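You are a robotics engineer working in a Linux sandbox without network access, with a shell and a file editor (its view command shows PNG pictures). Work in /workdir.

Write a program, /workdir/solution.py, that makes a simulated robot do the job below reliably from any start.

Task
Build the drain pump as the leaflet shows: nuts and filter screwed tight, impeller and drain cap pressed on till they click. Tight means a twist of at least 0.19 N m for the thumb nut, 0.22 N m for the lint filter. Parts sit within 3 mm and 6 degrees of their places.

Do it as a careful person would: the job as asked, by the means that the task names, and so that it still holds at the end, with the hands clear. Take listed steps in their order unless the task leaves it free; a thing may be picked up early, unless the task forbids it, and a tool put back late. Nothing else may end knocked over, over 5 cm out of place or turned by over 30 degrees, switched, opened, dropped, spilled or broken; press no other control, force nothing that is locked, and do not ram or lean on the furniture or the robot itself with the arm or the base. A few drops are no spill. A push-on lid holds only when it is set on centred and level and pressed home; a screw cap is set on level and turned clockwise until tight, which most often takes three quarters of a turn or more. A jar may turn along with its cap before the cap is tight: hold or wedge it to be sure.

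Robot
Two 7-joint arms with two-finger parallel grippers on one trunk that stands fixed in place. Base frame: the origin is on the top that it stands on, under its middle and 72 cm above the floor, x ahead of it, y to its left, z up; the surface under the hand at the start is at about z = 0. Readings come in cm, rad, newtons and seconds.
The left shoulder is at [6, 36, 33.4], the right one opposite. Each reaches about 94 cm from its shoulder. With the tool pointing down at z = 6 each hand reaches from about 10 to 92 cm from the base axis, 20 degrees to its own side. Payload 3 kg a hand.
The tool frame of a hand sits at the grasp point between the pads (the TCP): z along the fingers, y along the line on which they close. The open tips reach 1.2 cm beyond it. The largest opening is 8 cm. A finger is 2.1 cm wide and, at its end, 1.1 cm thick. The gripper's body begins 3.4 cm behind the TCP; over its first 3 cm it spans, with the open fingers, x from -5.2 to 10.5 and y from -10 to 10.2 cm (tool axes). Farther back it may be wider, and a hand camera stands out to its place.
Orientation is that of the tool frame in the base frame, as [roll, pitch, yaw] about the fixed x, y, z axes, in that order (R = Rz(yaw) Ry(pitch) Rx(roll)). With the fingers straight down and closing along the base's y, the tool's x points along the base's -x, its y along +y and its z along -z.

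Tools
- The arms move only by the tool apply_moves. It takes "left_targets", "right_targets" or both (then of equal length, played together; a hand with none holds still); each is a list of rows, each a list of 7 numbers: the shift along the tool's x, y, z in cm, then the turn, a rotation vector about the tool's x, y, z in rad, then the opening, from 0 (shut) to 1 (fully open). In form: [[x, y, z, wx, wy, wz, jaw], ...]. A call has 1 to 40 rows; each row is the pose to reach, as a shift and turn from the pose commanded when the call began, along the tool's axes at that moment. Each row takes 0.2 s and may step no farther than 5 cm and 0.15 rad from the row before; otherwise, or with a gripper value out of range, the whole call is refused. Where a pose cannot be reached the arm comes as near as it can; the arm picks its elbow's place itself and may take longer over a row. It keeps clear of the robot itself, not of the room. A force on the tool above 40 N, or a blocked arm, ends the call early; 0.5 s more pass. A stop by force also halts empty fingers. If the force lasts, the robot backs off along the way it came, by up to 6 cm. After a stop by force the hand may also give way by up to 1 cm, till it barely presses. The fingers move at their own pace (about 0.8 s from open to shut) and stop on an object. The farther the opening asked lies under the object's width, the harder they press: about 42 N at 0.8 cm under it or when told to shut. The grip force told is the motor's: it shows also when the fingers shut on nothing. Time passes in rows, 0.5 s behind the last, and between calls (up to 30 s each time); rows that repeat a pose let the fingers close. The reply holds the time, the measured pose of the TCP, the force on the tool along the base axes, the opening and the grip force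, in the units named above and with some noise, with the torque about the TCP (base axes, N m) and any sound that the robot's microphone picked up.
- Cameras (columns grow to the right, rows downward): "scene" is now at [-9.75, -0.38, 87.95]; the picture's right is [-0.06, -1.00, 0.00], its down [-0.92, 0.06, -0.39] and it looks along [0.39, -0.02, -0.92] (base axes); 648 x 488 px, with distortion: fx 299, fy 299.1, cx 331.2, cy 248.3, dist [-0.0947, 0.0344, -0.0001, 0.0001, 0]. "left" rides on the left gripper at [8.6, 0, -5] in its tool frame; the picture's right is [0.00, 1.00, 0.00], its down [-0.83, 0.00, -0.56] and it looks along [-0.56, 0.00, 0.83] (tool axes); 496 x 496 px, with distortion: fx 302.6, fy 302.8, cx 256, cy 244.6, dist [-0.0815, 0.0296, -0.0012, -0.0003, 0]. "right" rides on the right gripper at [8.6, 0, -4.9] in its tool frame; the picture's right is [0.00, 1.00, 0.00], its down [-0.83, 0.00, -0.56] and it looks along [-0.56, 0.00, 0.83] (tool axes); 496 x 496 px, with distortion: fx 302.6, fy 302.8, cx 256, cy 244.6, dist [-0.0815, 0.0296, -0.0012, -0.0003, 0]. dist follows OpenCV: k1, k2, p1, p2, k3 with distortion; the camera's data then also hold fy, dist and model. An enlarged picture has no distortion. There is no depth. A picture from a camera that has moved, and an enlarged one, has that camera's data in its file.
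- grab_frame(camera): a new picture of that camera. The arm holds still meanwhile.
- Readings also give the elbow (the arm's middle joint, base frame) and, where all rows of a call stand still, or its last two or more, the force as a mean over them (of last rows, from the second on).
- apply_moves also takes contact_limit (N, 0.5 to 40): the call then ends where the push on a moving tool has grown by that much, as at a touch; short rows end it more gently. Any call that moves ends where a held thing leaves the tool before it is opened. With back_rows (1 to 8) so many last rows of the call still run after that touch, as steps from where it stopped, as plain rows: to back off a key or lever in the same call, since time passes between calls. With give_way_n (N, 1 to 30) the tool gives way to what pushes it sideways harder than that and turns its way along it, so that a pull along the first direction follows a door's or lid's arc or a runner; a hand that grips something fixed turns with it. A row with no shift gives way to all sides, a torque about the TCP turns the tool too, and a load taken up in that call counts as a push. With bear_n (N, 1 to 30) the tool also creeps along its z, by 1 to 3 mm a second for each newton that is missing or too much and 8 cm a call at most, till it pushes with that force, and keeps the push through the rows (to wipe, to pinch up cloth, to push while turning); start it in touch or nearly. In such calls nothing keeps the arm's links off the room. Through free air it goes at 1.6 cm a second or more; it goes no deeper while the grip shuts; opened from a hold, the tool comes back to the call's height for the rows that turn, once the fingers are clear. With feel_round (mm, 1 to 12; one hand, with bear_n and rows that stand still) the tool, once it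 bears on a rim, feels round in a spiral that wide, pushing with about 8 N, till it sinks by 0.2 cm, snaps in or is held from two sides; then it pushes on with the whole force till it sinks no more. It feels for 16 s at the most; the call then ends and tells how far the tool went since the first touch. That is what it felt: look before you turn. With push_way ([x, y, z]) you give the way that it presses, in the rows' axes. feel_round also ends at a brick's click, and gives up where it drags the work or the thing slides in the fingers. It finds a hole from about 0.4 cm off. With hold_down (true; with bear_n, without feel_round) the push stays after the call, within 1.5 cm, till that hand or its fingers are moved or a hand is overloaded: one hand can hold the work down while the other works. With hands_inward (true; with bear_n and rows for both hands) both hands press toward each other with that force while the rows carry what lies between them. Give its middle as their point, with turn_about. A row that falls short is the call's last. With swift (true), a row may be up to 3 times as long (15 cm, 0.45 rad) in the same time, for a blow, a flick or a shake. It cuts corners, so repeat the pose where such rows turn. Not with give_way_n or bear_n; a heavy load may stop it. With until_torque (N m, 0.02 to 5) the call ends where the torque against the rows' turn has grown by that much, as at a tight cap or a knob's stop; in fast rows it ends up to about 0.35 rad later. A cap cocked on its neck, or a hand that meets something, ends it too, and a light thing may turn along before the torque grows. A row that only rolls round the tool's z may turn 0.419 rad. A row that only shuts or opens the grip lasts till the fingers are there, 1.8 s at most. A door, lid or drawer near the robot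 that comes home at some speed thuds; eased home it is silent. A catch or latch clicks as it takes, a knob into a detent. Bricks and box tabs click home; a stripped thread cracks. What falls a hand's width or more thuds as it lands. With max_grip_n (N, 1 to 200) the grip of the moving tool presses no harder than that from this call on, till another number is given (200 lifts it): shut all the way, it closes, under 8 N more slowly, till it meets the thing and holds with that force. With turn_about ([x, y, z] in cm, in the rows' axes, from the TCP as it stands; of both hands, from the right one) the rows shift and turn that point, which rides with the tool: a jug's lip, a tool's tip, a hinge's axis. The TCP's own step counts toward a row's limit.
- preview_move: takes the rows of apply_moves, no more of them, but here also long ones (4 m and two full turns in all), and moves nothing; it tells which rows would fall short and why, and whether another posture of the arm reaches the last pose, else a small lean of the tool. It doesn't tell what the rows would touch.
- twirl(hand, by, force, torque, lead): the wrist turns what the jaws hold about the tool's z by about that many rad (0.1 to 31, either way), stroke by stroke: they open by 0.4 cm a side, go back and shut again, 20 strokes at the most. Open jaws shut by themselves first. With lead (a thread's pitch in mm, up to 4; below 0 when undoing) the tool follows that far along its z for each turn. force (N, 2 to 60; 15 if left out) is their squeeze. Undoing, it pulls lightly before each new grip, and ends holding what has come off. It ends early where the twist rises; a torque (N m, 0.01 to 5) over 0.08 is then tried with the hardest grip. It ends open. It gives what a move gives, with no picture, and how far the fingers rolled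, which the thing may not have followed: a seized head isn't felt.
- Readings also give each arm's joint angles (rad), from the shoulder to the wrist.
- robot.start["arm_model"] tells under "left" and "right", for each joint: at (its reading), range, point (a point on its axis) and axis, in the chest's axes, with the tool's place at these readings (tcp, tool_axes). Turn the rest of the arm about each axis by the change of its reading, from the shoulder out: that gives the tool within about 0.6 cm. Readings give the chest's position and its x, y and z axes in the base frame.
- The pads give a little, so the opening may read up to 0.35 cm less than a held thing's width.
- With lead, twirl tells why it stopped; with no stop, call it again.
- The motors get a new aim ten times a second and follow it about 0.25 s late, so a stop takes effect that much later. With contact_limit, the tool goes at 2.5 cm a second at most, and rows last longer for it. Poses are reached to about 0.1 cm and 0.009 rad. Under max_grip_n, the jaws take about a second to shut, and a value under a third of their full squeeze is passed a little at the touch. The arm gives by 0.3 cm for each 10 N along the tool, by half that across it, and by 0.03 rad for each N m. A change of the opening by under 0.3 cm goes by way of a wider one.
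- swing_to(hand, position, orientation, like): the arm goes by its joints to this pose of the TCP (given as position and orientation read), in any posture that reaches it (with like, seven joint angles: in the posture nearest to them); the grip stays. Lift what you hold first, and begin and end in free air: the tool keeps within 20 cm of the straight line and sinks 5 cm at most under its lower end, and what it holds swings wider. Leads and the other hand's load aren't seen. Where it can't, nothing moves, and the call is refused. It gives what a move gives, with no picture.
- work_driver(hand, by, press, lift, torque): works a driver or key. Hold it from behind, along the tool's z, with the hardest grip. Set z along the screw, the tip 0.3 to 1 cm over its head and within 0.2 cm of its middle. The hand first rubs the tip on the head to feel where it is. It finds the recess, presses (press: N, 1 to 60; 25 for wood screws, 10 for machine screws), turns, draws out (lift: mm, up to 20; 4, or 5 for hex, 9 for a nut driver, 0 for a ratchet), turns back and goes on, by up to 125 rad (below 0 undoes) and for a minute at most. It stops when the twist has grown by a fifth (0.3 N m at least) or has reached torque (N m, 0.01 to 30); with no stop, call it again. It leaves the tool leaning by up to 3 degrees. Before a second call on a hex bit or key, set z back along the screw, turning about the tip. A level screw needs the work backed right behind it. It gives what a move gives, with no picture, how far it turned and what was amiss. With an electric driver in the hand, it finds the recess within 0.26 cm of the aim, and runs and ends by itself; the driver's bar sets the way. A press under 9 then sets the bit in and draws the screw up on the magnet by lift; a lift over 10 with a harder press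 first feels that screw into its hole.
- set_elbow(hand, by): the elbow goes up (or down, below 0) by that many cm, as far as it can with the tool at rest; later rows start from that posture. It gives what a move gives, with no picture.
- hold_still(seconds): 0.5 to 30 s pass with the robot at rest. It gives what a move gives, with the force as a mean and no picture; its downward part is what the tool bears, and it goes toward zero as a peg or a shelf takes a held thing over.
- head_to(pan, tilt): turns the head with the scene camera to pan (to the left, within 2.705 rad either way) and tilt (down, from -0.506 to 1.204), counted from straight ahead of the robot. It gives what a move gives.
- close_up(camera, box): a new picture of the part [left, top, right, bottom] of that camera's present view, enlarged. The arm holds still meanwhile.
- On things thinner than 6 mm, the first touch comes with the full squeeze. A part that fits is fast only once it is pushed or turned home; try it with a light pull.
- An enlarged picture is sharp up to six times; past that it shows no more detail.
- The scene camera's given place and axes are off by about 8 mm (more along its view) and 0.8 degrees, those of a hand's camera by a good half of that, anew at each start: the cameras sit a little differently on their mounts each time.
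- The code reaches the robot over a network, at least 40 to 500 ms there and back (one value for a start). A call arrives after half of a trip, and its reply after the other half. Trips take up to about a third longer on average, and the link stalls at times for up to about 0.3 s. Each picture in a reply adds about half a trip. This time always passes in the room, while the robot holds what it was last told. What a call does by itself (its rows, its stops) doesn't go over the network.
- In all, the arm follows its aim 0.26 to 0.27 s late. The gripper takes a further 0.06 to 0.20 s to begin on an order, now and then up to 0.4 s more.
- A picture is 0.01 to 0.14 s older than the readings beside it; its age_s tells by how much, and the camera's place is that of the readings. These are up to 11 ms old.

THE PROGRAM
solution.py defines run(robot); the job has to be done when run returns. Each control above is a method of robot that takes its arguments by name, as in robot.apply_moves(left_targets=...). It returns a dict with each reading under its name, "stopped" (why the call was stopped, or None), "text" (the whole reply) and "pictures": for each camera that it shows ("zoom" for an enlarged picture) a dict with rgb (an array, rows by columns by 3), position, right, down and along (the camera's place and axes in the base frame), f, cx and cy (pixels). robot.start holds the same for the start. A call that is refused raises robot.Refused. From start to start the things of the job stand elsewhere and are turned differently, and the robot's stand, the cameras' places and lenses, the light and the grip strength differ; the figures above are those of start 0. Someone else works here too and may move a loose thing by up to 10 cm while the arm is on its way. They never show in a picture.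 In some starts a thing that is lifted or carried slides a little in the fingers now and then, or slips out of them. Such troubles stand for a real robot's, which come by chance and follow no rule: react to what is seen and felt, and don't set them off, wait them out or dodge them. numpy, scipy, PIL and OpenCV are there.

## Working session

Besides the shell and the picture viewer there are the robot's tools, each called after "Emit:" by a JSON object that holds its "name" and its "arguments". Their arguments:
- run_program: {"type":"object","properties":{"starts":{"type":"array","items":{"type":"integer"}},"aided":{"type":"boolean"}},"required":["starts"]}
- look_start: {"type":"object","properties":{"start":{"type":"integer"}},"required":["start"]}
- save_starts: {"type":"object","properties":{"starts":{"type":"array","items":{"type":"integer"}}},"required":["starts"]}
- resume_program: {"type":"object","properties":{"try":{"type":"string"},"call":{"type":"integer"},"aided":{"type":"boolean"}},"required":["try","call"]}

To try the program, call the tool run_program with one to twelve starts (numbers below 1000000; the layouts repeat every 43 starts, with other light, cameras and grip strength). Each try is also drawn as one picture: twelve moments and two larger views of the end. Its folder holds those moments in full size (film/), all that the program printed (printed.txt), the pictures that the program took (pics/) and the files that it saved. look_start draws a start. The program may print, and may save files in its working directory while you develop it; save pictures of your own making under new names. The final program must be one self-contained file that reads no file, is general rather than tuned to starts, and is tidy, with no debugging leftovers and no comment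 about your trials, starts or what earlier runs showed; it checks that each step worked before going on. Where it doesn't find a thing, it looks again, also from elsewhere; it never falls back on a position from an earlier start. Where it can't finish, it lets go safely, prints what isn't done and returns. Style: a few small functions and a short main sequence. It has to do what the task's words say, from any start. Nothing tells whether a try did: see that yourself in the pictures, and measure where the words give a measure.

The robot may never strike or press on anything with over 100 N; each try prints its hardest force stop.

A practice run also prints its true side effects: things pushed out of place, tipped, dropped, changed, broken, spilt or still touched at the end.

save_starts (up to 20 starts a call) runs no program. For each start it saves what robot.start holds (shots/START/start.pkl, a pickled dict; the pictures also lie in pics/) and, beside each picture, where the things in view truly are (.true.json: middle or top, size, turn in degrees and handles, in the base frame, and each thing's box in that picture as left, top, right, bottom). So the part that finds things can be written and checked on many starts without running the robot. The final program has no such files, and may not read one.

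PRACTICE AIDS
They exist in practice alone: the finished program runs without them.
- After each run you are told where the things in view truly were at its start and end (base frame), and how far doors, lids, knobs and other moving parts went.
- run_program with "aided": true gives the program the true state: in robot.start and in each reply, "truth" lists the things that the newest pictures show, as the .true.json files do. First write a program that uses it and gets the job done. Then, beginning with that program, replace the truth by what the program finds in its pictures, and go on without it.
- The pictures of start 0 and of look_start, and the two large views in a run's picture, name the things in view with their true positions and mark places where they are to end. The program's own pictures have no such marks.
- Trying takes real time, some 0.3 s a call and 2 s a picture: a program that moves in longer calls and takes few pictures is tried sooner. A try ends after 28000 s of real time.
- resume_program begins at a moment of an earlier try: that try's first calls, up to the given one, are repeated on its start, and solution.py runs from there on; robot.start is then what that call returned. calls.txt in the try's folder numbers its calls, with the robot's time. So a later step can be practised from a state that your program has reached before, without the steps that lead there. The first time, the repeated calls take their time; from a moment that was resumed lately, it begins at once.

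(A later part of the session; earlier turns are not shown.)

```bash
cd /workdir; cat src/c_arm.py src/d_room.py src/f_parts.py src/g_cell.py
```

```text
# ---------------------------------------------------------------- arms

class Arm:
    """One arm: its readings, its kinematics and its moves."""

    def __init__(self, robot, side):
        self.robot, self.side = robot, side
        model = robot.start["arm_model"][side]
        chest = np.array(robot.start["chest position"])
        self.rest, self.limits = np.array(model["at"]), np.array(model["range"])
        self.pivots, self.axes = np.array(model["point"]) + chest, unit(np.array(model["axis"]))
        self.screws = np.zeros((7, 4, 4))
        self.screws[:, :3, :3] = np.cross(np.eye(3), self.axes[:, None])
        self.screws[:, :3, 3] = np.cross(self.pivots, self.axes)
        self.rest_tool = pose(model["tcp"] + chest, rotvec(np.array(model["tool_axes"]).T))
        self.outward = 1 if side == "left" else -1
        self.opening, self.clicked = 8., False
        self.shunned = []         # tool poses that it has tried in vain
        self.read(robot.start)

    def read(self, reply):
        self.tool = pose(reply[self.side + "_position"])
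        self.tool[:3, :3] = Rotation.from_euler("xyz", reply[self.side + "_orientation"]).as_matrix()
        self.joints = np.array(reply[self.side + "_joint angles"])
        self.gap, self.push = reply[self.side + "_finger_gap"], reply[self.side + "_force"][2]
        heard = str(reply.get("heard"))
        self.clicked = (self.clicked or "snap" in heard) and "pop" not in heard
        return reply

    def chain(self, joints):
        """Tool poses, pivots and axes for an array of postures."""
        frame, frames = np.eye(4), []
        for screw, turn in zip(self.screws, (joints - self.rest).T[..., None, None]):
            frame = frame @ (np.eye(4) + np.sin(turn) * screw + (1 - np.cos(turn)) * (screw @ screw))
            frames.append(frame)
        frames = np.stack(frames, 1)
        axes = frames[..., :3, :3] @ self.axes[..., None]
        return frame @ self.rest_tool, carry(frames, self.pivots[:, None])[:, :, 0], axes[..., 0]

    def links(self):
        """Points along the middle of the arm, from its foot to its tool."""
        corners = np.vstack([self.pivots[0] * (1, 1, 0), self.chain(self.joints[None])[1][0], self.tool[:3, 3]])
        return np.vstack(np.linspace(corners[:-1], corners[1:], 8))

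    def bulk(self, joints, hand, load):
        """For each posture, points on the skin of the hand and its load, and points inside forearm and wrist."""
        tools, pivots, axes = self.chain(joints)
        elbow, wrist, aside = pivots[:, 3], pivots[:, 5], -8.2 * self.outward * axes[:, 5]
        links = [np.linspace(elbow, wrist, 7, axis=1), np.linspace(wrist + aside, (elbow + wrist + aside) / 2, 3, axis=1),
                 carry(tools, np.array([[0, 0, -15], [0, 0, -21]]))]
        return carry(tools, np.vstack([hand * [1, -self.outward, 1], load])), np.concatenate(links, 1)

    def solve(self, tools, like=None, swivel=0.):
        """Postures for an array of tool poses, elbow up or like some given ones, and which the arm can take."""
        joints = np.zeros((len(tools), 7)) + ([0, .2, swivel, 2, 0, 1.1, -.8] if like is None else like)
        if like is None:
            away = tools[:, :3, 3] - 20 * tools[:, :3, 2] - self.pivots[0]
            joints[:, 0] = np.arctan2(away[:, 1], away[:, 0]) * self.axes[0, 2] - swivel
            joints[:, 6] += (rotvec(tools @ inv(self.chain(joints)[0])) * self.chain(joints)[2][:, 6]).sum(1)
        wanted, stiffness = joints.copy(), np.array([0, 0, 8, 0, 4, 0, 0])
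        for ease in np.r_[[1.] * 10, .1, .01, .001, .001]:
            now, pivots, axes = self.chain(joints)
            error = np.c_[tools[:, :3, 3] - now[:, :3, 3], 30 * rotvec(tools @ inv(now))]
            slope = np.concatenate([np.cross(axes, now[:, None, :3, 3] - pivots), 30 * axes], 2)
            pull = slope @ error[..., None] + (ease * stiffness * (wanted - joints))[..., None]
            step = np.linalg.solve(slope @ slope.transpose(0, 2, 1) + np.diag(1 + ease * stiffness), pull)[..., 0]
            joints += np.clip(step, -.4, .4)
        low, high = self.limits.T + np.outer([1, -1], [.08, .08, .08, .55, .08, .08, .25] if like is None else [0, 0, 0, .3, 0, 0, 0])
        high[3] = self.limits[3, 1] - .05
        if like is None:
            joints[:, 6] = (joints[:, 6] - low[6]) % (2 * np.pi) + low[6]
        return joints, ((joints > low) & (joints < high)).all(1) & (norm(error) < .3)

    def swing(self, joints, tool=None):
        """Goes by the joints, in pieces that are short enough to keep to the planned way."""
        postures = np.linspace(self.joints, joints, int(abs(joints - self.joints)[:4].max()) + 2)[1:]
        goals = self.chain(postures)[0]
        for goal, posture in zip(goals if tool is None else [*goals[:-1], tool], postures):
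            reply = self.read(self.robot.swing_to(hand=self.side, position=goal[:3, 3].tolist(), like=posture.tolist(),
                                                  orientation=Rotation.from_matrix(goal[:3, :3]).as_euler("xyz").tolist()))
            if reply["stopped"]:
                break
        return reply

    def go(self, tool, step=3., hold=0, opening=None, **options):
        """A straight move of the tool, from where it is measured to be."""
        self.opening = self.opening if opening is None else min(opening, 8)
        way = inv(self.tool) @ tool
        way = np.r_[way[:3, 3], rotvec(way)]
        count = int(max(norm(way[:3]) / step, norm(way[3:]) / .12)) + 1
        parts = np.minimum(np.arange(1, count + hold + 1) / count, 1)[:40]
        return self.play(np.outer(parts, way).tolist(), **options)

    def play(self, rows, **options):
        return self.read(self.robot.apply_moves(**{self.side + "_targets": [[*row, self.opening / 8] for row in rows]}, **options))

    def bear(self, force, rows=3, **options):
        """Presses straight down with a force."""
        return self.play([[0] * 6] * rows, bear_n=force, push_way=(-self.tool[2, :3]).tolist(), **options)

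    def roll(self, turn, step, **options):
        """Turns the tool about its own axis, clockwise as seen from the wrist."""
        turns = np.linspace(0, turn, int(abs(turn) / step) + 2)[1:41]
        return self.play([[0] * 5 + [float(part)] for part in turns], **options)

    def roll_left(self):
        """How far the wrist can still turn clockwise."""
        sense = np.sign(self.axes[6] @ self.rest_tool[:3, 2])
        return ((self.limits[6] - self.joints[6]) * sense).max() - .3

    def ease(self):
        """Takes back most of a push, without pulling at what the fingers hold."""
        if self.push > 4:
            self.go(shift(z=.02 * self.push) @ self.tool)

    def lifted(self, rise):
        """The tool's pose higher up; where the arm is folded tight, farther out as well."""
        return raised(self.tool, self.tool[2, 3] + rise, .6 * (self.joints[3] > 2.82))


# ---------------------------------------------------------------- keeping clear

HEIGHTS = np.arange(0, 46, 1.5)       # at which the hand may cross the table
PARKED = np.array([-2.36, -.08, 0, 2.54, 0, .67, 0])      # pointing back, which turns the shoulder's bulges away from the work

# Upright capsules (x, y outward, from z, to z, radius): the mast, an arm's own foot, and the other arm when it is parked.
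TRUNK = ((0, 0, 0, 16, 4.5), (-6, 0, 0, 99, 4.5), (6, 36, 0, 13, 10.1), (6, 36, 0, 33, 8),
         (6, -36, 0, 13, 10.5), (6, -36, 0, 70, 8.3), (11.7, -41.7, 33, 33, 8.3), (.3, -30.3, 33, 33, 8.3))


class Room:
    """A height map of everything that an arm must not touch."""
    CELL, CORNER, SIZE = .25, np.array([-20, -100]), (440, 800)

    def __init__(self, clouds, wall):
        self.heights = np.zeros(self.SIZE, np.float32)
        self.heights[int((wall - self.CORNER[0]) / self.CELL):] = 99
        points = np.vstack(clouds)
        cells = np.clip((points[:, :2] - self.CORNER) / self.CELL + .5, 0, np.subtract(self.SIZE, 1)).astype(int)
        np.maximum.at(self.heights, tuple(cells.T), points[:, 2])
        self.widened = {}

    def above(self, points, margin):
        """How far the points are over whatever stands within the margin of them."""
        if margin not in self.widened:
            size = 2 * round(margin / self.CELL) + 1
            kernel = cv2.getStructuringElement(cv2.MORPH_ELLIPSE if margin < 6 else cv2.MORPH_RECT, (size, size))
            self.widened[margin] = cv2.dilate(self.heights, kernel)
        cells = (points[..., :2] - self.CORNER) / self.CELL
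        return points[..., 2] - lookup(self.widened[margin], cells[..., 0], cells[..., 1])

    def headroom(self, arm, joints, margin, load):
        """For each posture, how far the hand, its load and the links are over the map."""
        hand, links = arm.bulk(joints, HAND, load)
        points = np.hstack([hand, links[:, 6:7] + WRIST])
        return np.minimum(self.above(points, margin).min(1), self.above(links, 5).min(1) - 6)


def apart(arm, joints, load):
    """For each posture, how far the arm and its load stay from the mast, from its own foot and from the parked arm."""
    hand, links = arm.bulk(joints, HAND_OUTLINE, load[::5])
    gaps = []
    for x, y, low, high, radius in TRUNK:
        for points, girth in (hand, 0), (links, 6):
            axis = points.clip((x, y * arm.outward, low), (x, y * arm.outward, high))
            gaps.append(norm(points - axis).min(1) - radius - girth)
    return np.min(gaps, 0)


def raised(tool, height, slant):
    """A pose higher up than another, on a line that slants away from the nearer shoulder."""
    rise, wrist = max(0, height - tool[2, 3]), tool[:2, 3] - 12 * tool[:2, 2]
    return shift(*unit(wrist - (6, 36 * np.sign(wrist[1]))) * slant * rise, rise) @ tool


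def ladder(arm, room, tool, joints, load):
    """The slant and the posture for each of the heights that a straight move up from a pose can reach."""
    rungs = [(0, joints)] * int((HEIGHTS <= tool[2, 3]).sum())
    start, first = len(rungs), joints[None]
    for slant in 0, .4, .9, -.4:
        if len(rungs) < len(HEIGHTS):
            postures, fine = arm.solve(np.array([raised(tool, height, slant) for height in HEIGHTS[start:]]), joints)
            fine &= postures[:, 3] < max(2.95, joints[3] + .02)
            fine &= room.headroom(arm, postures, .25, load) > min(0, room.headroom(arm, first, .25, load)[0] - .5)
            fine &= apart(arm, postures, load) > min(0, apart(arm, first, load)[0] - .2)
            rungs += [(slant, posture) for posture in postures[len(rungs) - start:fine.cumprod().sum()]]
    return rungs


def drawn_in(joints):
    """A posture with the hand high up and near the shoulder, on the side to which another posture reaches."""
    return np.array([np.clip(joints[0] + joints[2], -1.6, .8), -.52, 0, 2.46, 0, 1.2, joints[6]])


def route(arm, room, tool, joints, load, lowest):
    """The lowest way to a pose: straight up, through some postures across, and straight down."""
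    def clear(up, down, vias, margin, air):
        corners = np.array([ups[up][1], *vias, downs[down][1]])
        way = np.vstack(np.linspace(corners[:-1], corners[1:], 30))
        return room.headroom(arm, way, margin, load).min() > air and apart(arm, way, load).min() > near

    ups, downs = ladder(arm, room, arm.tool, arm.joints, load), ladder(arm, room, tool, joints, load)
    near = min(2, apart(arm, np.array([arm.joints, joints, ups[-1][1], downs[-1][1]]), load).min() - .3)
    levels = sorted({(min(level, len(ups) - 1), min(level, len(downs) - 1))
                     for level in range(np.searchsorted(HEIGHTS, lowest), len(HEIGHTS), 2)})
    leave, arrive = drawn_in(arm.joints), drawn_in(joints)
    for vias in [], [arrive], [leave], [leave, arrive]:
        if any(clear(*level, vias, 1., .7) for level in levels[::-3]):
            for (margin, air), (up, down) in product(((2., 2.5), (1., .7)), levels):
                if clear(up, down, vias, margin, air):
                    slant, posture = downs[down]
                    return raised(arm.tool, HEIGHTS[up], ups[up][0]), [*vias, posture], raised(tool, HEIGHTS[down], slant)


# ---------------------------------------------------------------- the parts

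WOOD, BLUE, PAPER = (180, 150, 110), (82, 93, 100), (180, 170, 150)      # in the light that the parts' colours hold for
# The tilts and turns in which the housing can lie on its side, on its pipes and ears.
SPRAWLS = ((113, 170), (73, 50), (68, -72), (68, 88), (63, 178), (79, 174), (115, 21), (119, -21), (142, -21), (90, -132), (43, -130))


@dataclass(eq=False)
class Part:
    name: str
    shape: list
    colour: tuple
    girth: tuple              # from which height to which it is widest, and how wide
    lies: tuple               # the tilts at which it can lie on its side
    hold: np.ndarray          # the tool's pose on it when it goes in
    width: float              # the fingers' gap then
    seat: np.ndarray          # its place on the motor
    mouth: float              # how far over its seat it first meets the pump
    drop: float               # how far over its seat the hand has brought it in
    yaws: tuple               # the headings over the motor at which the hand has room
    period: int = 1           # the turn about its axis after which it is the same
    onto: list = None         # the shape of the part that guides it, if that is not the motor
    place: np.ndarray = None  # where it was last known to be
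    lost: bool = True
    mounted: bool = False
    moves: int = 0            # how often it has been put down elsewhere

    def __post_init__(self):
        self.skin = skin(self.shape)
        self.middle = np.array([0, 0, self.skin[:, 2].max() / 2])
        self.radius = norm(self.skin - self.middle).max()
        self.plain = .72 - .03 * self.radius      # the share of its edges that leaves no doubt; big parts have faint ones
        self.two_sided = self.shape in (SEAL, RED_RING, GREEN_RING)

    def centre(self, place=None):
        return carry(self.place if place is None else place, self.middle[None])[0]

    @property
    def tilt(self):
        return angle(self.place[:3, 2], UP)


def pinch(height, yaw=0, pitch=0, across=0.):
    """The tool's pose with its fingertips at a height on the part's axis."""
    return shift(z=height) @ hand_down(yaw, pitch) @ shift(-across, 0, -1.15)


def parts_in_order():
    between, around = (78, 102, 258, 282), tuple(range(0, 360, 15))
    return [
        Part("rotor", ROTOR, (50, 46, 43), (.2, 3.2, 1.92), (92, 74),
             pinch(6.1), .74, shift(z=2.2), 4.2, 1.55, between),
        Part("bearing", BEARING, (134, 100, 39), (.6, 1.6, 2.8), (55, 38, 90),
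             pinch(1.05, 0, -10, .45), 2.8, shift(z=5.6), 3.6, 2.4, between, onto=ROTOR),
        Part("shaft seal", SEAL, (58, 91, 145), (0, .9, 2.2), (90, 38, 55),
             pinch(.42, 0, -10, .45), 2.2, shift(z=7.2), 2., 1.3, between, onto=ROTOR),
        Part("impeller", IMPELLER, (164, 133, 52), (0, 1.3, 3.8), (90, 38, 150),
             pinch(.9, 45), 2.2, shift(z=8.1), 1.1, .7, between, 90, onto=ROTOR),
        Part("red seal", RED_RING, (159, 64, 52), (0, .4, 5.8), (),
             pinch(0, 0, -9, .45), 5.8, shift(z=6.2), 3.8, 2.88, between),
        Part("housing", HOUSING, (90, 90, 84), (0, 7.5, 5.8), (90,),
             pinch(6.2, 90), 5.8, shift(z=6.6), 2., 0, (90, 270), 360),
        *(Part(side + " nut", NUT, (74, 70, 67), (1.2, 2.4, 2.45), (70, 90),
               pinch(1.35), 2.45, shift(0, y, 14.1), 1.22, .55, around) for side, y in (("left", ROD), ("right", -ROD))),
        Part("green seal", GREEN_RING, (64, 115, 70), (0, .4, 5.8), (),
             pinch(0), 5.8, shift(z=14.1), .62, .2, between, onto=HOUSING),
        Part("filter", FILTER, (189, 180, 160), (3.7, 4.7, 5.8), (74, 132),
             pinch(5.9), 1.25, shift(z=10.83), 3.9, 1, around, 180, onto=HOUSING),
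        Part("drain cap", CAP, (159, 75, 28), (0, 1.7, 1.8), (90,),
             pinch(.85, 0, 30), 1.8, shift(z=6.6) @ pose(NIPPLE), 1, .6, (25, 20, 30, 15), onto=HOUSING)]


# ---------------------------------------------------------------- the workplace

class Cell:
    """The robot, and what is known of the things around it.  One arm works while the other is parked."""

    def __init__(self, robot):
        self.robot, self.parts = robot, parts_in_order()
        self.arms = [Arm(robot, "left"), Arm(robot, "right")]
        self.cameras = {arm: Camera(robot, arm.side, arm) for arm in self.arms}
        self.scene = Camera(robot, "scene")
        self.motor = self.board = self.leaflet = self.arm = self.held = self.in_hand = None

    def pump(self, without=None):
        """The shape of what is built so far, in the motor's frame."""
        return MOTOR + [body for part in self.parts if part.mounted and part is not without
                        for body in moved(part.shape, part.seat)]

    def hover(self, part):
        """How far over its seat a part is clear of the pump."""
        return max(skin(self.pump())[:, 2].max() + 1.5 - part.seat[2, 3], part.mouth + 4)

    def loose(self, without=None):
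        """The parts that are known to lie about."""
        return [part for part in self.parts if not part.lost and not part.mounted and part not in (without, self.held)]

    def on_board(self, points):
        """How far some points are inside the board's edge."""
        local = carry(inv(self.board), points)
        return np.minimum(local - BOARD[0].low, BOARD[0].high - local)[:, :2].min(1)

    def nearer_arm(self, point):
        return self.arms[int(point[1] < 0)]

    def ground(self):
        """The map of what a loose part can stand on."""
        return Room([carry(self.board, skin(BOARD + RAILS)), carry(self.motor, skin(MOTOR[1:2]))], wall=89)

    def room(self, without=None, pump=True):
        """The map of all that stands on the table."""
        clouds = [carry(self.board, skin(BOARD + RAILS + CUP)), carry(self.leaflet, skin(LEAFLET))]
        if pump:
            clouds.append(carry(self.motor, skin(self.pump() + COILS)))
        for part in self.loose(without):
            clouds += [carry(shift(x, y) @ part.place, part.skin) for x in (-.2, .2) for y in (-.2, .2)]
        return Room(clouds, wall=self.leaflet[0, 3] + 4)

    def load(self, gap):
        """The fingers and what they hold, as points in the tool frame."""
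        return np.vstack([finger_points(gap)] + ([carry(self.in_hand, self.held.skin[::5])] if self.held else []))

    def before(self, tool, part):
        """From where the hand comes to put a part down, or, along its fingers, to take one."""
        if part is self.held:
            return shift(z=3) @ tool
        return tool @ shift(z=min(0, carry(inv(tool) @ part.place, part.skin)[:, 2].min()) - 3)

    def check(self, reply, touch=False):
        """Raises trouble if the held part has slipped out, or a move was cut short that was not meant to touch."""
        if self.held and (self.arm.gap < .3 or "left the tool" in (reply["stopped"] or "")):
            part, self.held = self.held, None
            part.place, part.lost = self.arm.tool @ self.in_hand, True
            part.mounted = norm((part.place - self.motor @ part.seat)[:2, 3]) < 1
            raise Trouble(f"the {part.name} slipped out of the fingers")
        if reply["stopped"] and not touch:
            raise Trouble(reply["stopped"])

    def move(self, tool, **options):
        self.check(self.arm.go(tool, **options))
        if norm((self.arm.tool - tool)[:3, 3]) > .8:
            self.arm.shunned.append(tool)
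            raise Trouble(f"the {self.arm.side} arm falls short")

    def travel(self, arm, tools, costs=0., part=None):
        """Takes the hand to the handiest of some poses that it has room for, or to just before it, and tells which.

        It stops before a pose in which a part is to be taken or put down.
        """
        if arm is not self.arm:
            self.park()
            self.arm = arm
        room, load, tools = self.room(), self.load(arm.gap if self.held else arm.opening), np.array(tools)
        joints, fit = postures(arm, self.room(part) if part else room, tools, load)
        costs = costs + fit + .15 * norm(joints - arm.joints)
        for index in np.argsort(costs)[:min(12, np.isfinite(costs).sum())]:
            goal = self.before(tools[index], part) if part else tools[index]
            for lowest in 12 * any(other.lost for other in self.parts), 21:
                way = route(arm, room, goal, arm.solve(goal[None], joints[index])[0][0], load, lowest)
                if not way:
                    break
                with suppress(self.robot.Refused):
                    self.follow(*way, goal)
                    return index
            else:
                arm.shunned.append(tools[index])
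        raise Trouble(f"the {arm.side} arm finds no way there")

    def follow(self, up, postures, across, end):
        arm = self.arm
        if up[2, 3] > arm.tool[2, 3] + .1 or not self.held and abs(arm.gap - arm.opening) > .5:
            self.move(up)
        for posture in postures[:-1]:
            self.check(arm.swing(posture))
        if abs(postures[-1] - arm.joints).max() > .3:
            self.check(arm.swing(postures[-1], across))
        elif across[2, 3] > end[2, 3] + .1:
            self.move(across)
        self.move(end, hold=1)

    def clear_the_view(self):
        for arm in self.arms:
            self.arm = arm
            self.move(pose((42, arm.tool[1, 3], 40), rotvec(arm.tool)), step=4.5)
            for posture in drawn_in(arm.joints), PARKED:
                self.check(arm.swing(posture))
        self.arm = None

    def park(self):
        if self.arm:
            self.travel(self.arm, self.arm.chain(PARKED[None])[0])
        self.arm = None


def postures(arm, room, tools, load):
    """Joint angles for some tool poses, and how tight each is; endless where the arm has no room or reach."""
    joints, tightness = np.zeros((len(tools), 7)), np.full(len(tools), np.inf)
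    for swivel in 0, .6, -.6:
        todo = np.flatnonzero(np.isinf(tightness))
        if len(todo):
            joints[todo], possible = arm.solve(tools[todo], swivel=swivel)
            gap = np.zeros(len(tools))
            gap[todo] = apart(arm, joints[todo], load)
            todo, reach = todo[possible & (gap[todo] > 0)], norm((arm.chain(joints)[1][:, 5] - arm.pivots[0])[:, :2])
            awkward = (np.maximum(abs(swivel), 2 * abs(joints[:, 2]) - 1) + .5 * (joints[:, 5] < .2) + 2 * (abs(joints[:, 4]) - 1).clip(0)
                       + .3 * (31 - reach).clip(0) + (25 - reach).clip(0) + .6 * (4 - gap).clip(0) + 4 * (1 - gap).clip(0))
            for margin, air, cost in (1., -15, np.inf), (.25, .04, 3), (.5, .04, 1), (1., .04, .4), (2., .04, 0):
                if len(todo):
                    todo = todo[room.headroom(arm, joints[todo], margin, load) > air]
                    tightness[todo] = cost + awkward[todo]
    for tool in arm.shunned:
        tightness += 5 * np.exp(-(norm((tools - tool)[:, :3, 3]) / 5) ** 2 - (norm(rotvec(tools @ inv(tool))) / .35) ** 2)
    return joints, tightness
```

```bash
cd /workdir; cat src/h_find.py
```

```text
# ---------------------------------------------------------------- finding things

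def find_motor(views, guesses, reach, shape=MOTOR, camera=None):
    """The motor's place near one of some guesses, and how well it fits."""
    motor = match(views[0], shape, guesses, reach)[0]
    motor = match(views[0], shape, [motor @ spin(yaw) for yaw in range(-9, 10, 3)], 1.5, moved(COILS, motor))[0]
    return refine(views, shape, motor, [1, 1, 0, 0, 0, .05], moved(COILS, motor), .8, camera)


def likeness(cell, view, colour):
    """How like a colour each pixel is, once the light on the table is allowed for."""
    table = view.ground(np.mgrid[0:1:30j, 0:1:30j].reshape(2, -1).T * view.size, 0)
    table = table[table[:, 0] <= max(48, np.percentile(table[:, 0], 20))]
    light = np.median(view.colours(table) - np.log(np.where(cell.on_board(table)[:, None] > 0, BLUE, WOOD) + 4), 0)
    red, green, blue = (np.log(view.rgb + 4) - light - np.log(np.add(colour, 4))).transpose(2, 0, 1)
    return np.exp(-((red + green + blue) / 2.4) ** 2 - ((red - green) / .12) ** 2 - ((blue - green) / .2) ** 2)


def find_leaflet(cell, view):
    """The leaflet's place: where a strip of paper as wide as it stands on the table."""
    spots, paper = np.mgrid[48:70, -35:36, 0:1].reshape(3, -1).T, likeness(cell, view, PAPER)
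    strips = spots[:, None] + np.outer(np.linspace(-20.5, 20.5, 30), (0, 1, 0))
    shares = np.array([(lookup(paper, *view.pixels(strips + (x, 0, z)).T[::-1]) * view.shows(strips + (x, 0, z)).T).mean(0)
                       for x, z in ((-9.3, .8), (-8.8, 2.2), (-8.2, 4), (-11.2, 0), (-12.2, 0))])
    return refine([view], LEAFLET, pose(spots[((1, 1, 1, -1, -1) @ shares).argmax()]), [2, 2, 0, 0, 0, .1], reach=2)[0]


def survey(cell):
    """Finds the motor, the board and the leaflet with the scene camera, and gives its pictures of the table."""
    for pan in 0, .3, -.3:
        cell.scene.aim(pan)
        views = [cell.scene.look((33, y, 0), 22) for y in (0, 33, -33)]
        guesses = [shift(x, y, 1) for x in (22, 30, 38) for y in range(-24, 25, 8)]
        cell.motor, score = find_motor(views, guesses, 5, camera=cell.scene)
        print('   survey %.2f' % score)  # dev
        if score > .5:
            board = match(views[0], BOARD + RAILS + CUP, [cell.motor], 10)[0]
            cell.board = refine(views, BOARD + RAILS + CUP, board, [1, 1, 0, 0, 0, .05], reach=1)[0]
            cell.leaflet = find_leaflet(cell, cell.scene.look((58, 0, 0), 38))
            return views
    raise Trouble("the motor is not to be seen")


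def look_from(cell, arm, point, distance, radius, yaw, pitches=(0, 20, -15, 40), past=()):
    """A hand camera's picture of a point, past some bodies and with the camera's side toward yaw if it can be."""
    turns = np.array([(around, pitch) for pitch in pitches for around in range(0, 360, 15)])
    tools = np.array([pose(point) @ hand_down(*turn) @ shift(z=-distance) for turn in turns])
    costs = abs(turns[:, 1] - pitches[0]) / 20 + abs((turns[:, 0] - yaw + 180) % 360 - 180) / 15
    for aim in ball(point, 1.5)[::40]:
        costs += 1.5 * np.any([body.hides((tools @ cell.cameras[arm].mount)[:, :3, 3], aim) for body in past], 0)
    cell.travel(arm, tools, costs)
    return cell.cameras[arm].look(point, radius)


def calibrate_hand(cell, arm):
    for distance in 20, 24:
        views = [look_from(cell, arm, cell.motor[:3, 3] + 7 * UP, distance, 11, yaw, (pitch, 10))
                 for yaw, pitch in ((90, 0), (180, 25), (270, 0))]
        motor, score = calibrate(views, cell.motor)
        print('   calib', arm.side, '%.2f' % score, motor[:3, 3], '%.2f' % heading(motor[:3, 0]))  # dev
        if score > .45:
            cell.motor = motor
            return
        cell.cameras[arm].error = np.eye(4)
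        refind_motor(cell, arm)
    raise Trouble(f"the {arm.side} camera does not make out the motor")


def refind_motor(cell, arm):
    """Looks for the motor afresh, for it stands loose and may have been pushed or turned."""
    for yaw, enough in (90, .5), (270, .47), (180, .43), (0, .38):
        view = look_from(cell, arm, cell.motor[:3, 3] + 7 * UP, 26, 19, yaw)
        for reach, turns in (1, [0]), (11, range(-40, 41, 8)), (4, range(0, 360, 9)):
            motor, score = find_motor([view], [cell.motor @ spin(turn) for turn in turns], reach, cell.pump())
            print('   refind %.2f' % score, motor[:3, 3], '%.2f' % heading(motor[:3, 0]))  # dev
            if score > enough:
                cell.motor = motor
                return
    raise Trouble("the motor is not to be seen")


def surroundings(cell, part, spot, reach):
    """The bodies within reach of a spot that may hide some of a part."""
    near = [other for other in cell.loose(part) if norm(other.centre() - spot) < reach + other.radius]
    pump = moved(cell.pump(part) + COILS, cell.motor) if norm(spot - cell.motor[:3, 3]) < reach + 15 else []
    return moved(BOARD, cell.board) + pump + [body for other in near for body in moved(other.shape, other.place)]


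def promise(cell, part, view, spots):
    """How likely it is that what shows at some spots is a part that lies about, and not something known."""
    eye, pixels = view.place[:3, 3], view.pixels(spots)
    free = (spots[:, 0] > 2) & (spots[:, 0] < cell.leaflet[0, 3] + 4) & (norm(abs(spots[:, :2]) - (6, 36)) > 9)
    free &= norm(spots[:, :2]) > 9.5
    free &= ~LEAFLET[0].moved(cell.leaflet).hides(view.ground(pixels, 0), eye)
    for body in surroundings(cell, part, UP, 99) + view.screens:
        free[free] = ~body.hides(spots[free], eye)
    for other in cell.loose(part):
        free &= norm(view.ground(pixels, other.centre()[2]) - other.centre()) > other.girth[2] / 2 + .3
    doubtful = MOTOR[1].moved(cell.motor).hides(view.ground(pixels, 1), eye)
    for arm in cell.arms:
        if arm is not view.camera.arm:
            doubtful |= (norm(np.cross(arm.links() - eye, unit(spots - eye)[:, None])) < 7.5).any(1)
    return free * np.where(doubtful, .25, 1)


def sightings(cell, part, views):
    """The spots in some views that stand out by a part's colour, each with its view, the plainest first."""
    found, kept = [], []
    for view in views:
        like = likeness(cell, view, part.colour)
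        size = .25 * part.girth[2] * view.f / norm(view.place[:3, 3] - view.ground(view.middle, 0))
        blobs = cv2.GaussianBlur(like, (0, 0), size) - cv2.GaussianBlur(like, (0, 0), 2.5 * size)
        peaks = (blobs == ndimage.maximum_filter(blobs, int(5 * size))) & (blobs > .03)
        pixels = np.argwhere(peaks)[:, ::-1]
        spots = view.ground(pixels, 1 + np.mean(part.girth[:2]))
        room = (np.minimum(pixels, view.size - pixels).min(1) / size - 1).clip(0, 4) / 4
        found += zip(blobs[peaks] * room * promise(cell, part, view, spots), spots, [view] * len(spots))
    for strength, spot, view in sorted(found, key=lambda entry: -entry[0]):
        if strength > .01 and all(norm(spot - other) > 1.5 for other, _ in kept):
            kept.append((spot, view))
    return kept


def resting(part, spot, floor, tilt):
    """The places in which a part may lie over a spot."""
    places, ways = [], product([tilt], range(0, part.period, 45 if tilt % 180 else 15))
    for (lean, turn), azimuth in product(SPRAWLS if part.shape is HOUSING and tilt == 90 else ways,
                                         range(0, 360, 20) if tilt % 180 else [0]):
        place = spin(azimuth) @ tip(lean) @ spin(turn)
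        place = shift(*(spot - part.centre(place))[:2]) @ place
        places.append(shift(z=floor - carry(place, part.skin)[:, 2].min()) @ place)
    return places


def buried(cell, part, place):
    """The share of a part that would be in or under the pump."""
    points = carry(place, part.skin[::len(part.skin) // 40])
    return np.any([body.hides(points, points[0] + 99 * UP) for body in moved(cell.pump(part) + COILS, cell.motor)], 0).mean()


def polish(cell, part, views, place):
    """Fits a part to some views from nearly the right place; one that stands on either end is put on its floor."""
    others, turn = surroundings(cell, part, part.centre(place), 6), .2 * (part.period > 1)
    place, score = refine(views, part.shape, place, [.5, .5, .3, .15, .15, turn], others, .3)
    if norm(place[:3, 3] - cell.motor[:3, 3]) < 14 and buried(cell, part, place) > .4:
        return place, 0.
    if angle(place[:3, 2], UP) > 90 and part.two_sided:
        place = place @ pose(2 * part.middle) @ tip(180)
    lean = angle(place[:3, 2], UP * np.sign(place[2, 2]))
    if lean < 7:
        foot = carry(place, part.skin[np.sign(place[2, 2]) * (part.skin - part.middle)[:, 2] < .02 - part.middle[2]]) * (1, 1, 0)
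        height = part.middle[2] - np.percentile(cell.ground().above(foot, 0), 10)
        if part.centre(place)[2] > height + 3:
            return place, score
        level = pose(views[0].ground(views[0].pixels(part.centre(place)[None])[0], height)) @ spin(heading(place[:3, 0]))
        level = level @ pose(rotvec=(np.pi * (place[2, 2] < 0), 0, 0)) @ pose(-part.middle)
        level, level_score = refine(views, part.shape, level, [.5, .5, .01, 0, 0, turn], others, .3)
        if level_score > score - .08 or lean < 4:
            return level, level_score
    return place, score


def locate(cell, part, views, spot, reach, tilts):
    """How a part lies within reach of a spot, with one of some tilts, and how well that fits the views."""
    others, fits = surroundings(cell, part, spot, reach + 4), []
    floors = np.unique(np.round(-cell.ground().above(ball(spot, reach) * (1, 1, 0), 0)))
    for tilt, floor in product(tilts, floors):
        for place in match(views[0], part.shape, resting(part, spot, floor, tilt), reach, others)[:2]:
            if tilt % 180 or part.period > 1:
                centre, rolls = pose(part.centre(place)), (-15, 0, 15) if tilt % 180 and part.period > 1 else (0,)
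                turned = [centre @ spin(turn) @ inv(centre) @ place @ spin(roll) for turn in range(-9, 10, 3) for roll in rolls]
                place = match(views[0], part.shape, turned, .5, others)[0]
            place, _ = refine(views[:1], part.shape, place, [.5, .5, .05, .15, .15, .2 * (part.period > 1)], others, .3)
            fits.append(polish(cell, part, views, place))
    return max(fits, key=lambda fit: fit[1])


def make_out(cell, part, views, spot, reach):
    """Like locate, but for any way of lying."""
    fits = [polish(cell, part, views, part.place)]
    for tilts in (0, 180), (20, *part.lies), (45, 115, 135, 160):
        fits.append(locate(cell, part, views, spot, reach, [tilt for tilt in tilts if tilt <= 90 or not part.two_sided]))
        place, score = max(fits, key=lambda fit: fit[1] + .03 * (abs(fit[0][2, 2]) > .999))
        if score > part.plain and (0 not in tilts or not 5 < angle(place[:3, 2], UP) < 175):
            break
    return place, score


def candidates(cell, part, views, tilts, count):
    """The places at which a part may show in some views, each with its merit, the best first."""
    fits = []
    for spot, view in sightings(cell, part, views)[:count]:
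        place, score = locate(cell, part, [view], spot, 1 + part.girth[2] / 3, tilts)
        score *= promise(cell, part, view, part.centre(place)[None])[0] ** .15
        fits.append((place, score - .04 * len(fits)))
        if score > part.plain:
            break
    return sorted(fits, key=lambda fit: -fit[1])


def note_parts(cell, views):
    """Notes where the parts lie: first those that stand upright, then the others.  The rotor, much like a nut, is last."""
    for upright, enough in (True, .56), (False, .42):
        for part in sorted(cell.parts, key=lambda part: part.shape is ROTOR):
            fits = part.lost and candidates(cell, part, views, (0,) if upright else (20, 180, *part.lies), 4)
            if fits and fits[0][1] > enough:
                part.place, part.lost = fits[0][0], False
                print('   noted', part.name, '%.2f' % fits[0][1], part.centre(), round(part.tilt))  # dev


def lookouts(cell, spot):
    """Sets of pictures: from the head around a spot, then of the whole table, then from the hands, piece by piece."""
    cell.park()
    yield [cell.scene.look(spot, 14)]
    yield [cell.scene.look((x, y, 0), 15) for x in (22, 44) for y in range(-48, 49, 24)]
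    pieces = np.array([spot * [1, 1, 0], *product((17, 33, 49), range(-54, 55, 18), [0])])
    hidden = (abs(pieces[:, 1]) > 50) & (pieces[:, 0] < 40)
    for piece in pieces[np.argsort(np.minimum(norm(pieces - spot), np.where(hidden, 15, 999)), kind="stable")]:
        try:
            yield [look_from(cell, cell.nearer_arm(piece), piece, 27, 15, heading(piece - cell.motor[:3, 3]))]
        except Trouble as trouble:
            print("Cannot look there:", trouble)


def prepare(cell):
    """Gets to know the workplace and the errors of the cameras."""
    cell.clear_the_view()
    views, seen = survey(cell), cell.motor
    for arm in sorted(cell.arms, key=lambda arm: arm is cell.nearer_arm(seen[:3, 3])):
        calibrate_hand(cell, arm)
    error = cell.motor @ inv(seen)
    cell.scene.error = inv(views[0].told) @ error @ views[0].place
    cell.board, cell.leaflet = error @ cell.board, error @ cell.leaflet
    note_parts(cell, views)
```

```bash
cd /workdir; cat src/i_handle.py
```

```text
# ---------------------------------------------------------------- picking up

@dataclass
class Grip:
    arm: Arm
    tool: np.ndarray
    width: float
    final: bool               # whether the part can go in as it is held


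@contextmanager
def trying(grip):
    """A grip that ends in trouble is the last choice from then on."""
    try:
        yield
    except Trouble:
        grip.arm.shunned.append(grip.tool)
        raise


def seatings(base, part, in_hand, height):
    """The tool poses that hold a part at a height over its seat, turned so that the hand has room."""
    seat, tool = base @ shift(z=height) @ part.seat, inv(in_hand)
    turns = [0] if part.period == 360 else np.array(part.yaws) - heading(tool[:3, 0])
    return np.array([seat @ spin(turn) @ tool for turn in turns])


def final_holds(cell, part):
    """For each arm, the tool poses on a part with which it can put that in, each with how much worse than the best it is."""
    room, load, holds = cell.room(part, pump=False), finger_points(part.width), {arm: [] for arm in cell.arms}
    for arm, turn in product(cell.arms, range(0, 360, np.clip(part.period, 10, 180))):
        hold = spin(turn) @ part.hold
        if turn == 0 or part.period == 360:
            tightness = postures(arm, room, seatings(cell.motor, part, inv(hold), cell.hover(part)), load)[1].min()
        holds[arm] += [(shift(z=rise) @ hold, tightness + 8 * rise) for rise in ((0, .2) if part.shape in RINGS else (0,))]
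    best = min(cost for arm in cell.arms for _, cost in holds[arm])
    return {arm: [(hold, 2 * (cost - best)) for hold, cost in holds[arm] if cost < np.inf] for arm in cell.arms}


def handiest(cell, part, arm, choice, room, load):
    """The cost of the best of some tool poses at a part that an arm can come down to, and that pose; each has its own cost."""
    if choice:
        tools, costs = map(np.array, zip(*choice))
        joints, tightness = postures(arm, room, tools, load)
        costs = costs + tightness + .15 * norm(joints - arm.joints)
        for index in np.argsort(costs)[:min(10, np.isfinite(costs).sum())]:
            hover = cell.before(tools[index], part)
            posture, possible = arm.solve(hover[None], joints[index])
            if possible[0] and min(room.headroom(arm, posture, .25, load), apart(arm, posture, load)) > 0:
                if len(ladder(arm, room, hover, posture[0], load)) > len(HEIGHTS) / 2:
                    return costs[index], tools[index]
    return np.inf, None


def righting(axis):
    """The hand's pitch that best stands up an axis given in the tool frame, and the tilt that is left then."""
    pitch = np.clip(np.degrees(np.arctan2(axis[0], -axis[2])), *PITCHES)
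    return pitch, angle(hand_down(0, pitch)[:3, :3] @ axis, UP)


def cross_grips(part, room, width):
    """The tool poses that close level on a part however it lies, and what is bad about each.

    With a width that is more than the part's own, they may close on it askew.
    """
    low, high, girth = part.girth
    band, lean = carry(part.place, np.linspace(low, high, 20)[:, None] * UP), heading(part.place[:3, 2])
    offsets = np.array([shift(-across, 0, -depth) for across in np.linspace(-.6, .6, 7)
                        for depth in np.linspace(0, 1 + (high - low) / 2, 16)])
    pads, body = finger_points(width + 1.2), carry(part.place, part.skin)
    yaws = (lean, lean + 180) if 6 < part.tilt < 174 and width == girth else range(0, 360, 15)
    for yaw, pitch in product(yaws, np.linspace(*PITCHES, 9)):
        deepest = pose(band.mean(0)) @ hand_down(yaw, pitch)
        tools, points = deepest @ offsets, carry(inv(deepest), body)
        x, _, z = carry(inv(tools), band).T
        touch = ((abs(x) < .8) & (abs(z - .35) < .8)).mean(0) * (high - low)
        x, _, z = (points[abs(points[:, 1]) > width / 2 + .2] - offsets[:, None, :3, 3]).T
        fitting = (touch > min(.2, .3 * (high - low))) & ~((abs(x) < 1.3) & (z < 1.4)).any(0)
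        fitting &= (points[:, 2] + 1.1 * (abs(points[:, 0]) > 4)).min() > offsets[:, 2, 3] - 2.9
        righted, left = righting(part.place[:3, 2] @ tools[0, :3, :3])
        costs = left / 4 + (abs(pitch) + abs(righted)) / 80 + abs(offsets[:, 0, 3]) + 4 * (min(high - low, .9) - touch).clip(0)
        tools, costs = tools[fitting], costs[fitting]
        points, off_foot = carry(tools, pads), norm(abs(tools[:, :2, 3]) - (6, 36)).clip(0, 18)
        for margin, tightness in (.5, 0), (.25, 1):
            clear = room.above(points, margin).min(1, initial=1) > .08
            if clear.any():
                for best in {np.where(clear, costs - pull * off_foot, np.inf).argmin() for pull in (0, 2, 8)}:
                    yield tools[best], costs[best] + tightness
                break


def plan_grip(cell, part):
    """The handiest grip on a part: one in which it can go in, or else one for setting it up elsewhere."""
    best, grip, room = np.inf, None, cell.room(part)
    for final, width, drawback in ((True, part.width, 0), (False, part.girth[2], 5 + 3 * part.moves),
                                   (False, min(6.7, 2 * part.radius + .3), 30)):
        if best < drawback + 2 or final and part.tilt > (30 if part.shape is HOUSING else 1):
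            continue
        if final:
            choices = {arm: [(part.place @ hold, cost) for hold, cost in holds] for arm, holds in final_holds(cell, part).items()}
        else:
            choices = dict.fromkeys(cell.arms, list(cross_grips(part, room, width)))
        for arm, choice in choices.items():
            cost, tool = handiest(cell, part, arm, choice, room, finger_points(width + 1.2))
            if (cost := cost + drawback + 1.5 * (arm is not cell.arm)) < best:
                best, grip = cost, Grip(arm, tool, width, final)
    return grip


def examine(cell, part):
    """Finds from near by how a part lies, and gives the pictures; none if it is not where it was."""
    grip, spot, views = plan_grip(cell, part), part.centre(), []
    arm = grip.arm if grip else cell.nearer_arm(spot)
    yaw = heading(grip.tool[:3, 0] if grip else spot - cell.motor[:3, 3])
    for turn, enough in (0, part.plain), (70, part.plain - .15):
        views.insert(0, look_from(cell, arm, spot, 15, part.radius + 3.5, yaw + turn, past=surroundings(cell, part, spot, 9)[1:]))
        place, score = make_out(cell, part, views, spot, 3)
        print('   far %.2f' % score, part.centre(place), round(angle(place[:3, 2], UP)))  # dev
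        if score > enough:
            part.place = place
            return views
    part.lost = True


def search(cell, part):
    """Looks everywhere for a part, and gives near pictures of it."""
    refuted = []
    for views in lookouts(cell, cell.motor[:3, 3] + (10, 0, 0) if part.place is None else part.centre()):
        for tilts in (0,), (20, 180, *part.lies):
            for place, score in candidates(cell, part, views, tilts, 4)[:2]:
                print('   candidate %.2f' % score, part.centre(place), round(angle(place[:3, 2], UP)))  # dev
                if score > .42 and sum(norm(part.centre(place) - spot) < 2 for spot in refuted) < 1 + (score > .6):
                    refuted.append(part.centre(place))
                    part.place, part.lost = place, False
                    if near := examine(cell, part):
                        return near
    raise Missing(f"the {part.name} is nowhere to be seen")


def make_room(cell, part):
    """Sets aside a neighbour that keeps the hand from a part, and gives the grip that this allows."""
    for other in sorted(cell.loose(part), key=lambda other: norm(other.centre() - part.centre()))[:4]:
        other.lost = True
        helps, other.lost = plan_grip(cell, part), False
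        if helps and plan_grip(cell, other):
            take(cell, other, approach(cell, other))
            set_up(cell, other, away_from=part)
            if grip := plan_grip(cell, part):
                return grip
    raise Trouble(f"there is no room for the fingers at the {part.name}")


def approach(cell, part):
    """Looks at a part from nearer and nearer; ends with the open fingers over it, and gives the grip."""
    views = not part.lost and examine(cell, part) or search(cell, part)
    for _ in range(3):
        grip = plan_grip(cell, part) or make_room(cell, part)
        grip.arm.opening, seen = grip.width + 1.2, part.place
        with trying(grip):
            cell.travel(grip.arm, [grip.tool], part=part)
        views.insert(0, cell.cameras[grip.arm].look(part.centre(), part.radius + 1.5))
        part.place, score = polish(cell, part, views, seen)
        others = surroundings(cell, part, part.centre(), 6)
        print('   near %.2f %.2f' % (score, refine(views[:1], part.shape, part.place, [.05] * 3 + [0] * 3, others)[1]), part.centre(), round(part.tilt), grip.arm.side, 'final' if grip.final else 'cross', round(heading(grip.tool[:3, 0])))  # dev
        if refine(views[:1], part.shape, part.place, [.05] * 3 + [0] * 3, others)[1] < .4:
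            break
        if angle(seen[:3, 2], part.place[:3, 2]) < 5 and norm(part.centre(seen) - part.centre()) < .3:
            slid = np.maximum(part.centre() - part.centre(seen), (-1, -1, 0))
            turn = part.place @ inv(seen) if part.period > 1 and (grip.final or part.tilt < 1) else pose(slid)
            return Grip(grip.arm, turn @ grip.tool, grip.width, grip.final)
    raise Trouble(f"the {part.name} is not where it was just seen")


def take(cell, part, grip):
    arm = grip.arm
    with trying(grip):
        cell.move(grip.tool @ shift(z=-.9), contact_limit=8)
        touched = bool(arm.go(grip.tool, step=.25, hold=1, contact_limit=5)["stopped"]) or arm.push > 2.2
        short = (arm.tool - grip.tool)[2, 3]
        if short > .3:
            raise Trouble(f"the fingers have met something at the {part.name}")
        settle(cell, shift(z=touched * (short + .08)) @ grip.tool, .08)
        arm.ease()
        arm.go(arm.tool, opening=0)
        print('   gap', arm.gap, grip.width, touched)  # dev
        if not (grip.width - .5 if grip.final else .5) < arm.gap < grip.width + .3:
            let_go(cell, widen=max(1, grip.width + 1 - arm.gap))
            raise Trouble(f"the fingers did not close on the {part.name}")
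    cell.held, cell.in_hand = part, inv(arm.tool) @ part.place
    cell.in_hand[1, 3] -= carry(cell.in_hand, part.middle[None])[0, 1]
    cell.move(arm.lifted(2.5), step=1.5)


def let_go(cell, rise=4., widen=1.):
    arm, cell.held = cell.arm, None
    arm.ease()
    arm.go(arm.tool, opening=arm.gap + widen)
    cell.move(shift(z=rise) @ arm.tool, hold=1)


def free_spots(cell, part, away_from):
    """Level spots with room around them, the best first."""
    room, spots = cell.room(part), np.mgrid[16:52:2, -44:45:2, 0:1].reshape(3, -1).T.astype(float)
    local = carry(inv(cell.board), spots)
    edge = np.maximum(abs(local[:, 0] - 2) - 12.5, abs(local[:, 1]) - 31)
    spots[:, 2] = (edge < 0) * cell.board[2, 3]
    free = sum(room.above(spots, margin) > -low for margin, low in ((4, .2), (6, 1.2), (6, 3.5), (9, 3.5), (12, 3.5)))
    costs = .05 * norm(spots - part.centre()) + .05 * norm(spots - cell.motor[:3, 3]) - free
    costs += .2 * (34 - norm(abs(spots[:, :2]) - (6, 36))).clip(0)
    if away_from:
        costs += (15 + part.radius - norm(spots - away_from.centre())).clip(0)
    fitting = (abs(edge) > part.radius + 1) & (room.above(spots, round(part.radius + 2.5)) > -.2)
    return spots[fitting][np.argsort(costs[fitting])]


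def retaking(arm, room, places, holds, width):
    """For each of some places of a part, the cost of the best of some holds on it."""
    tools, costs = map(np.array, zip(*holds or [(np.eye(4), np.inf)]))
    tightness = postures(arm, room, (places[:, None] @ tools).reshape(-1, 4, 4), finger_points(width + 1.2))[1]
    return (tightness.reshape(len(places), -1) + costs).min(1).clip(0, 30)


def set_up(cell, part, away_from=None):
    """Puts the held part down on a free spot, as upright as the hand can turn it, and with room for the next grip."""
    arm, (pitch, left) = cell.arm, righting(cell.in_hand[:3, 2])
    room, load, holds, plans = cell.room(), cell.load(arm.gap + 1), final_holds(cell, part), []
    turned = np.array([hand_down(yaw, pitch) for yaw in range(0, 360, 15)])
    offsets = [pose((*-part.centre(tool @ cell.in_hand)[:2], .1 - carry(tool, load)[:, 2].min())) for tool in turned]
    upright = np.array([spin(heading((tool @ cell.in_hand)[:3, 0])) for tool in turned[:None if part.period > 1 else 1]])
    for spot in free_spots(cell, part, away_from)[:75:3]:
        tools = pose(spot) @ offsets @ turned
        costs = np.min([retaking(other, room, pose(spot) @ upright, holds[other], part.width) for other in cell.arms], 0)
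        if left > 10:
            costs = costs + retaking(arm, room, pose(spot + 1.5 * UP) @ turned, [(tip(sum(PITCHES) - 2 * pitch), 0)], part.girth[2])
        cost = handiest(cell, part, arm, list(zip(tools, costs + np.zeros(len(tools)))), room, load)[0]
        if cost < np.inf:
            plans.append((cost + .1 * len(plans), tools, costs))
        if cost < 2 + .3 * len(plans):
            break
    if not plans:
        raise Trouble(f"there is no free spot for the {part.name}")
    _, tools, costs = min(plans, key=lambda plan: plan[0])
    tool = tools[cell.travel(arm, tools, costs, part)]
    arm.go(shift(z=-.15) @ tool, step=.3, hold=1, contact_limit=3)
    part.place, part.moves = arm.tool @ cell.in_hand, part.moves + 1
    print('   set up', part.centre(), round(part.tilt), '%.2f' % (arm.tool - tool)[2, 3])  # dev
    let_go(cell)


def pick_up(cell, part):
    """Takes a part in the grip in which it goes in, setting it up on a free spot first where that is needed."""
    for _ in range(6):
        grip = approach(cell, part)
        take(cell, part, grip)
        if grip.final:
            return
        set_up(cell, part)
    raise Trouble(f"the {part.name} does not stand up")


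def settle(cell, tool, within=.045):
    """Takes out what friction has left of a move."""
    arm = cell.arm
    for _ in range(5):
        error = inv(arm.tool) @ tool
        if norm(error[:3, 3]) < within and norm(rotvec(error)) < .012 or arm.push > 6:
            break
        cell.move(arm.tool @ pose(.6 * error[:3, 3], .6 * rotvec(error)), hold=1)
```

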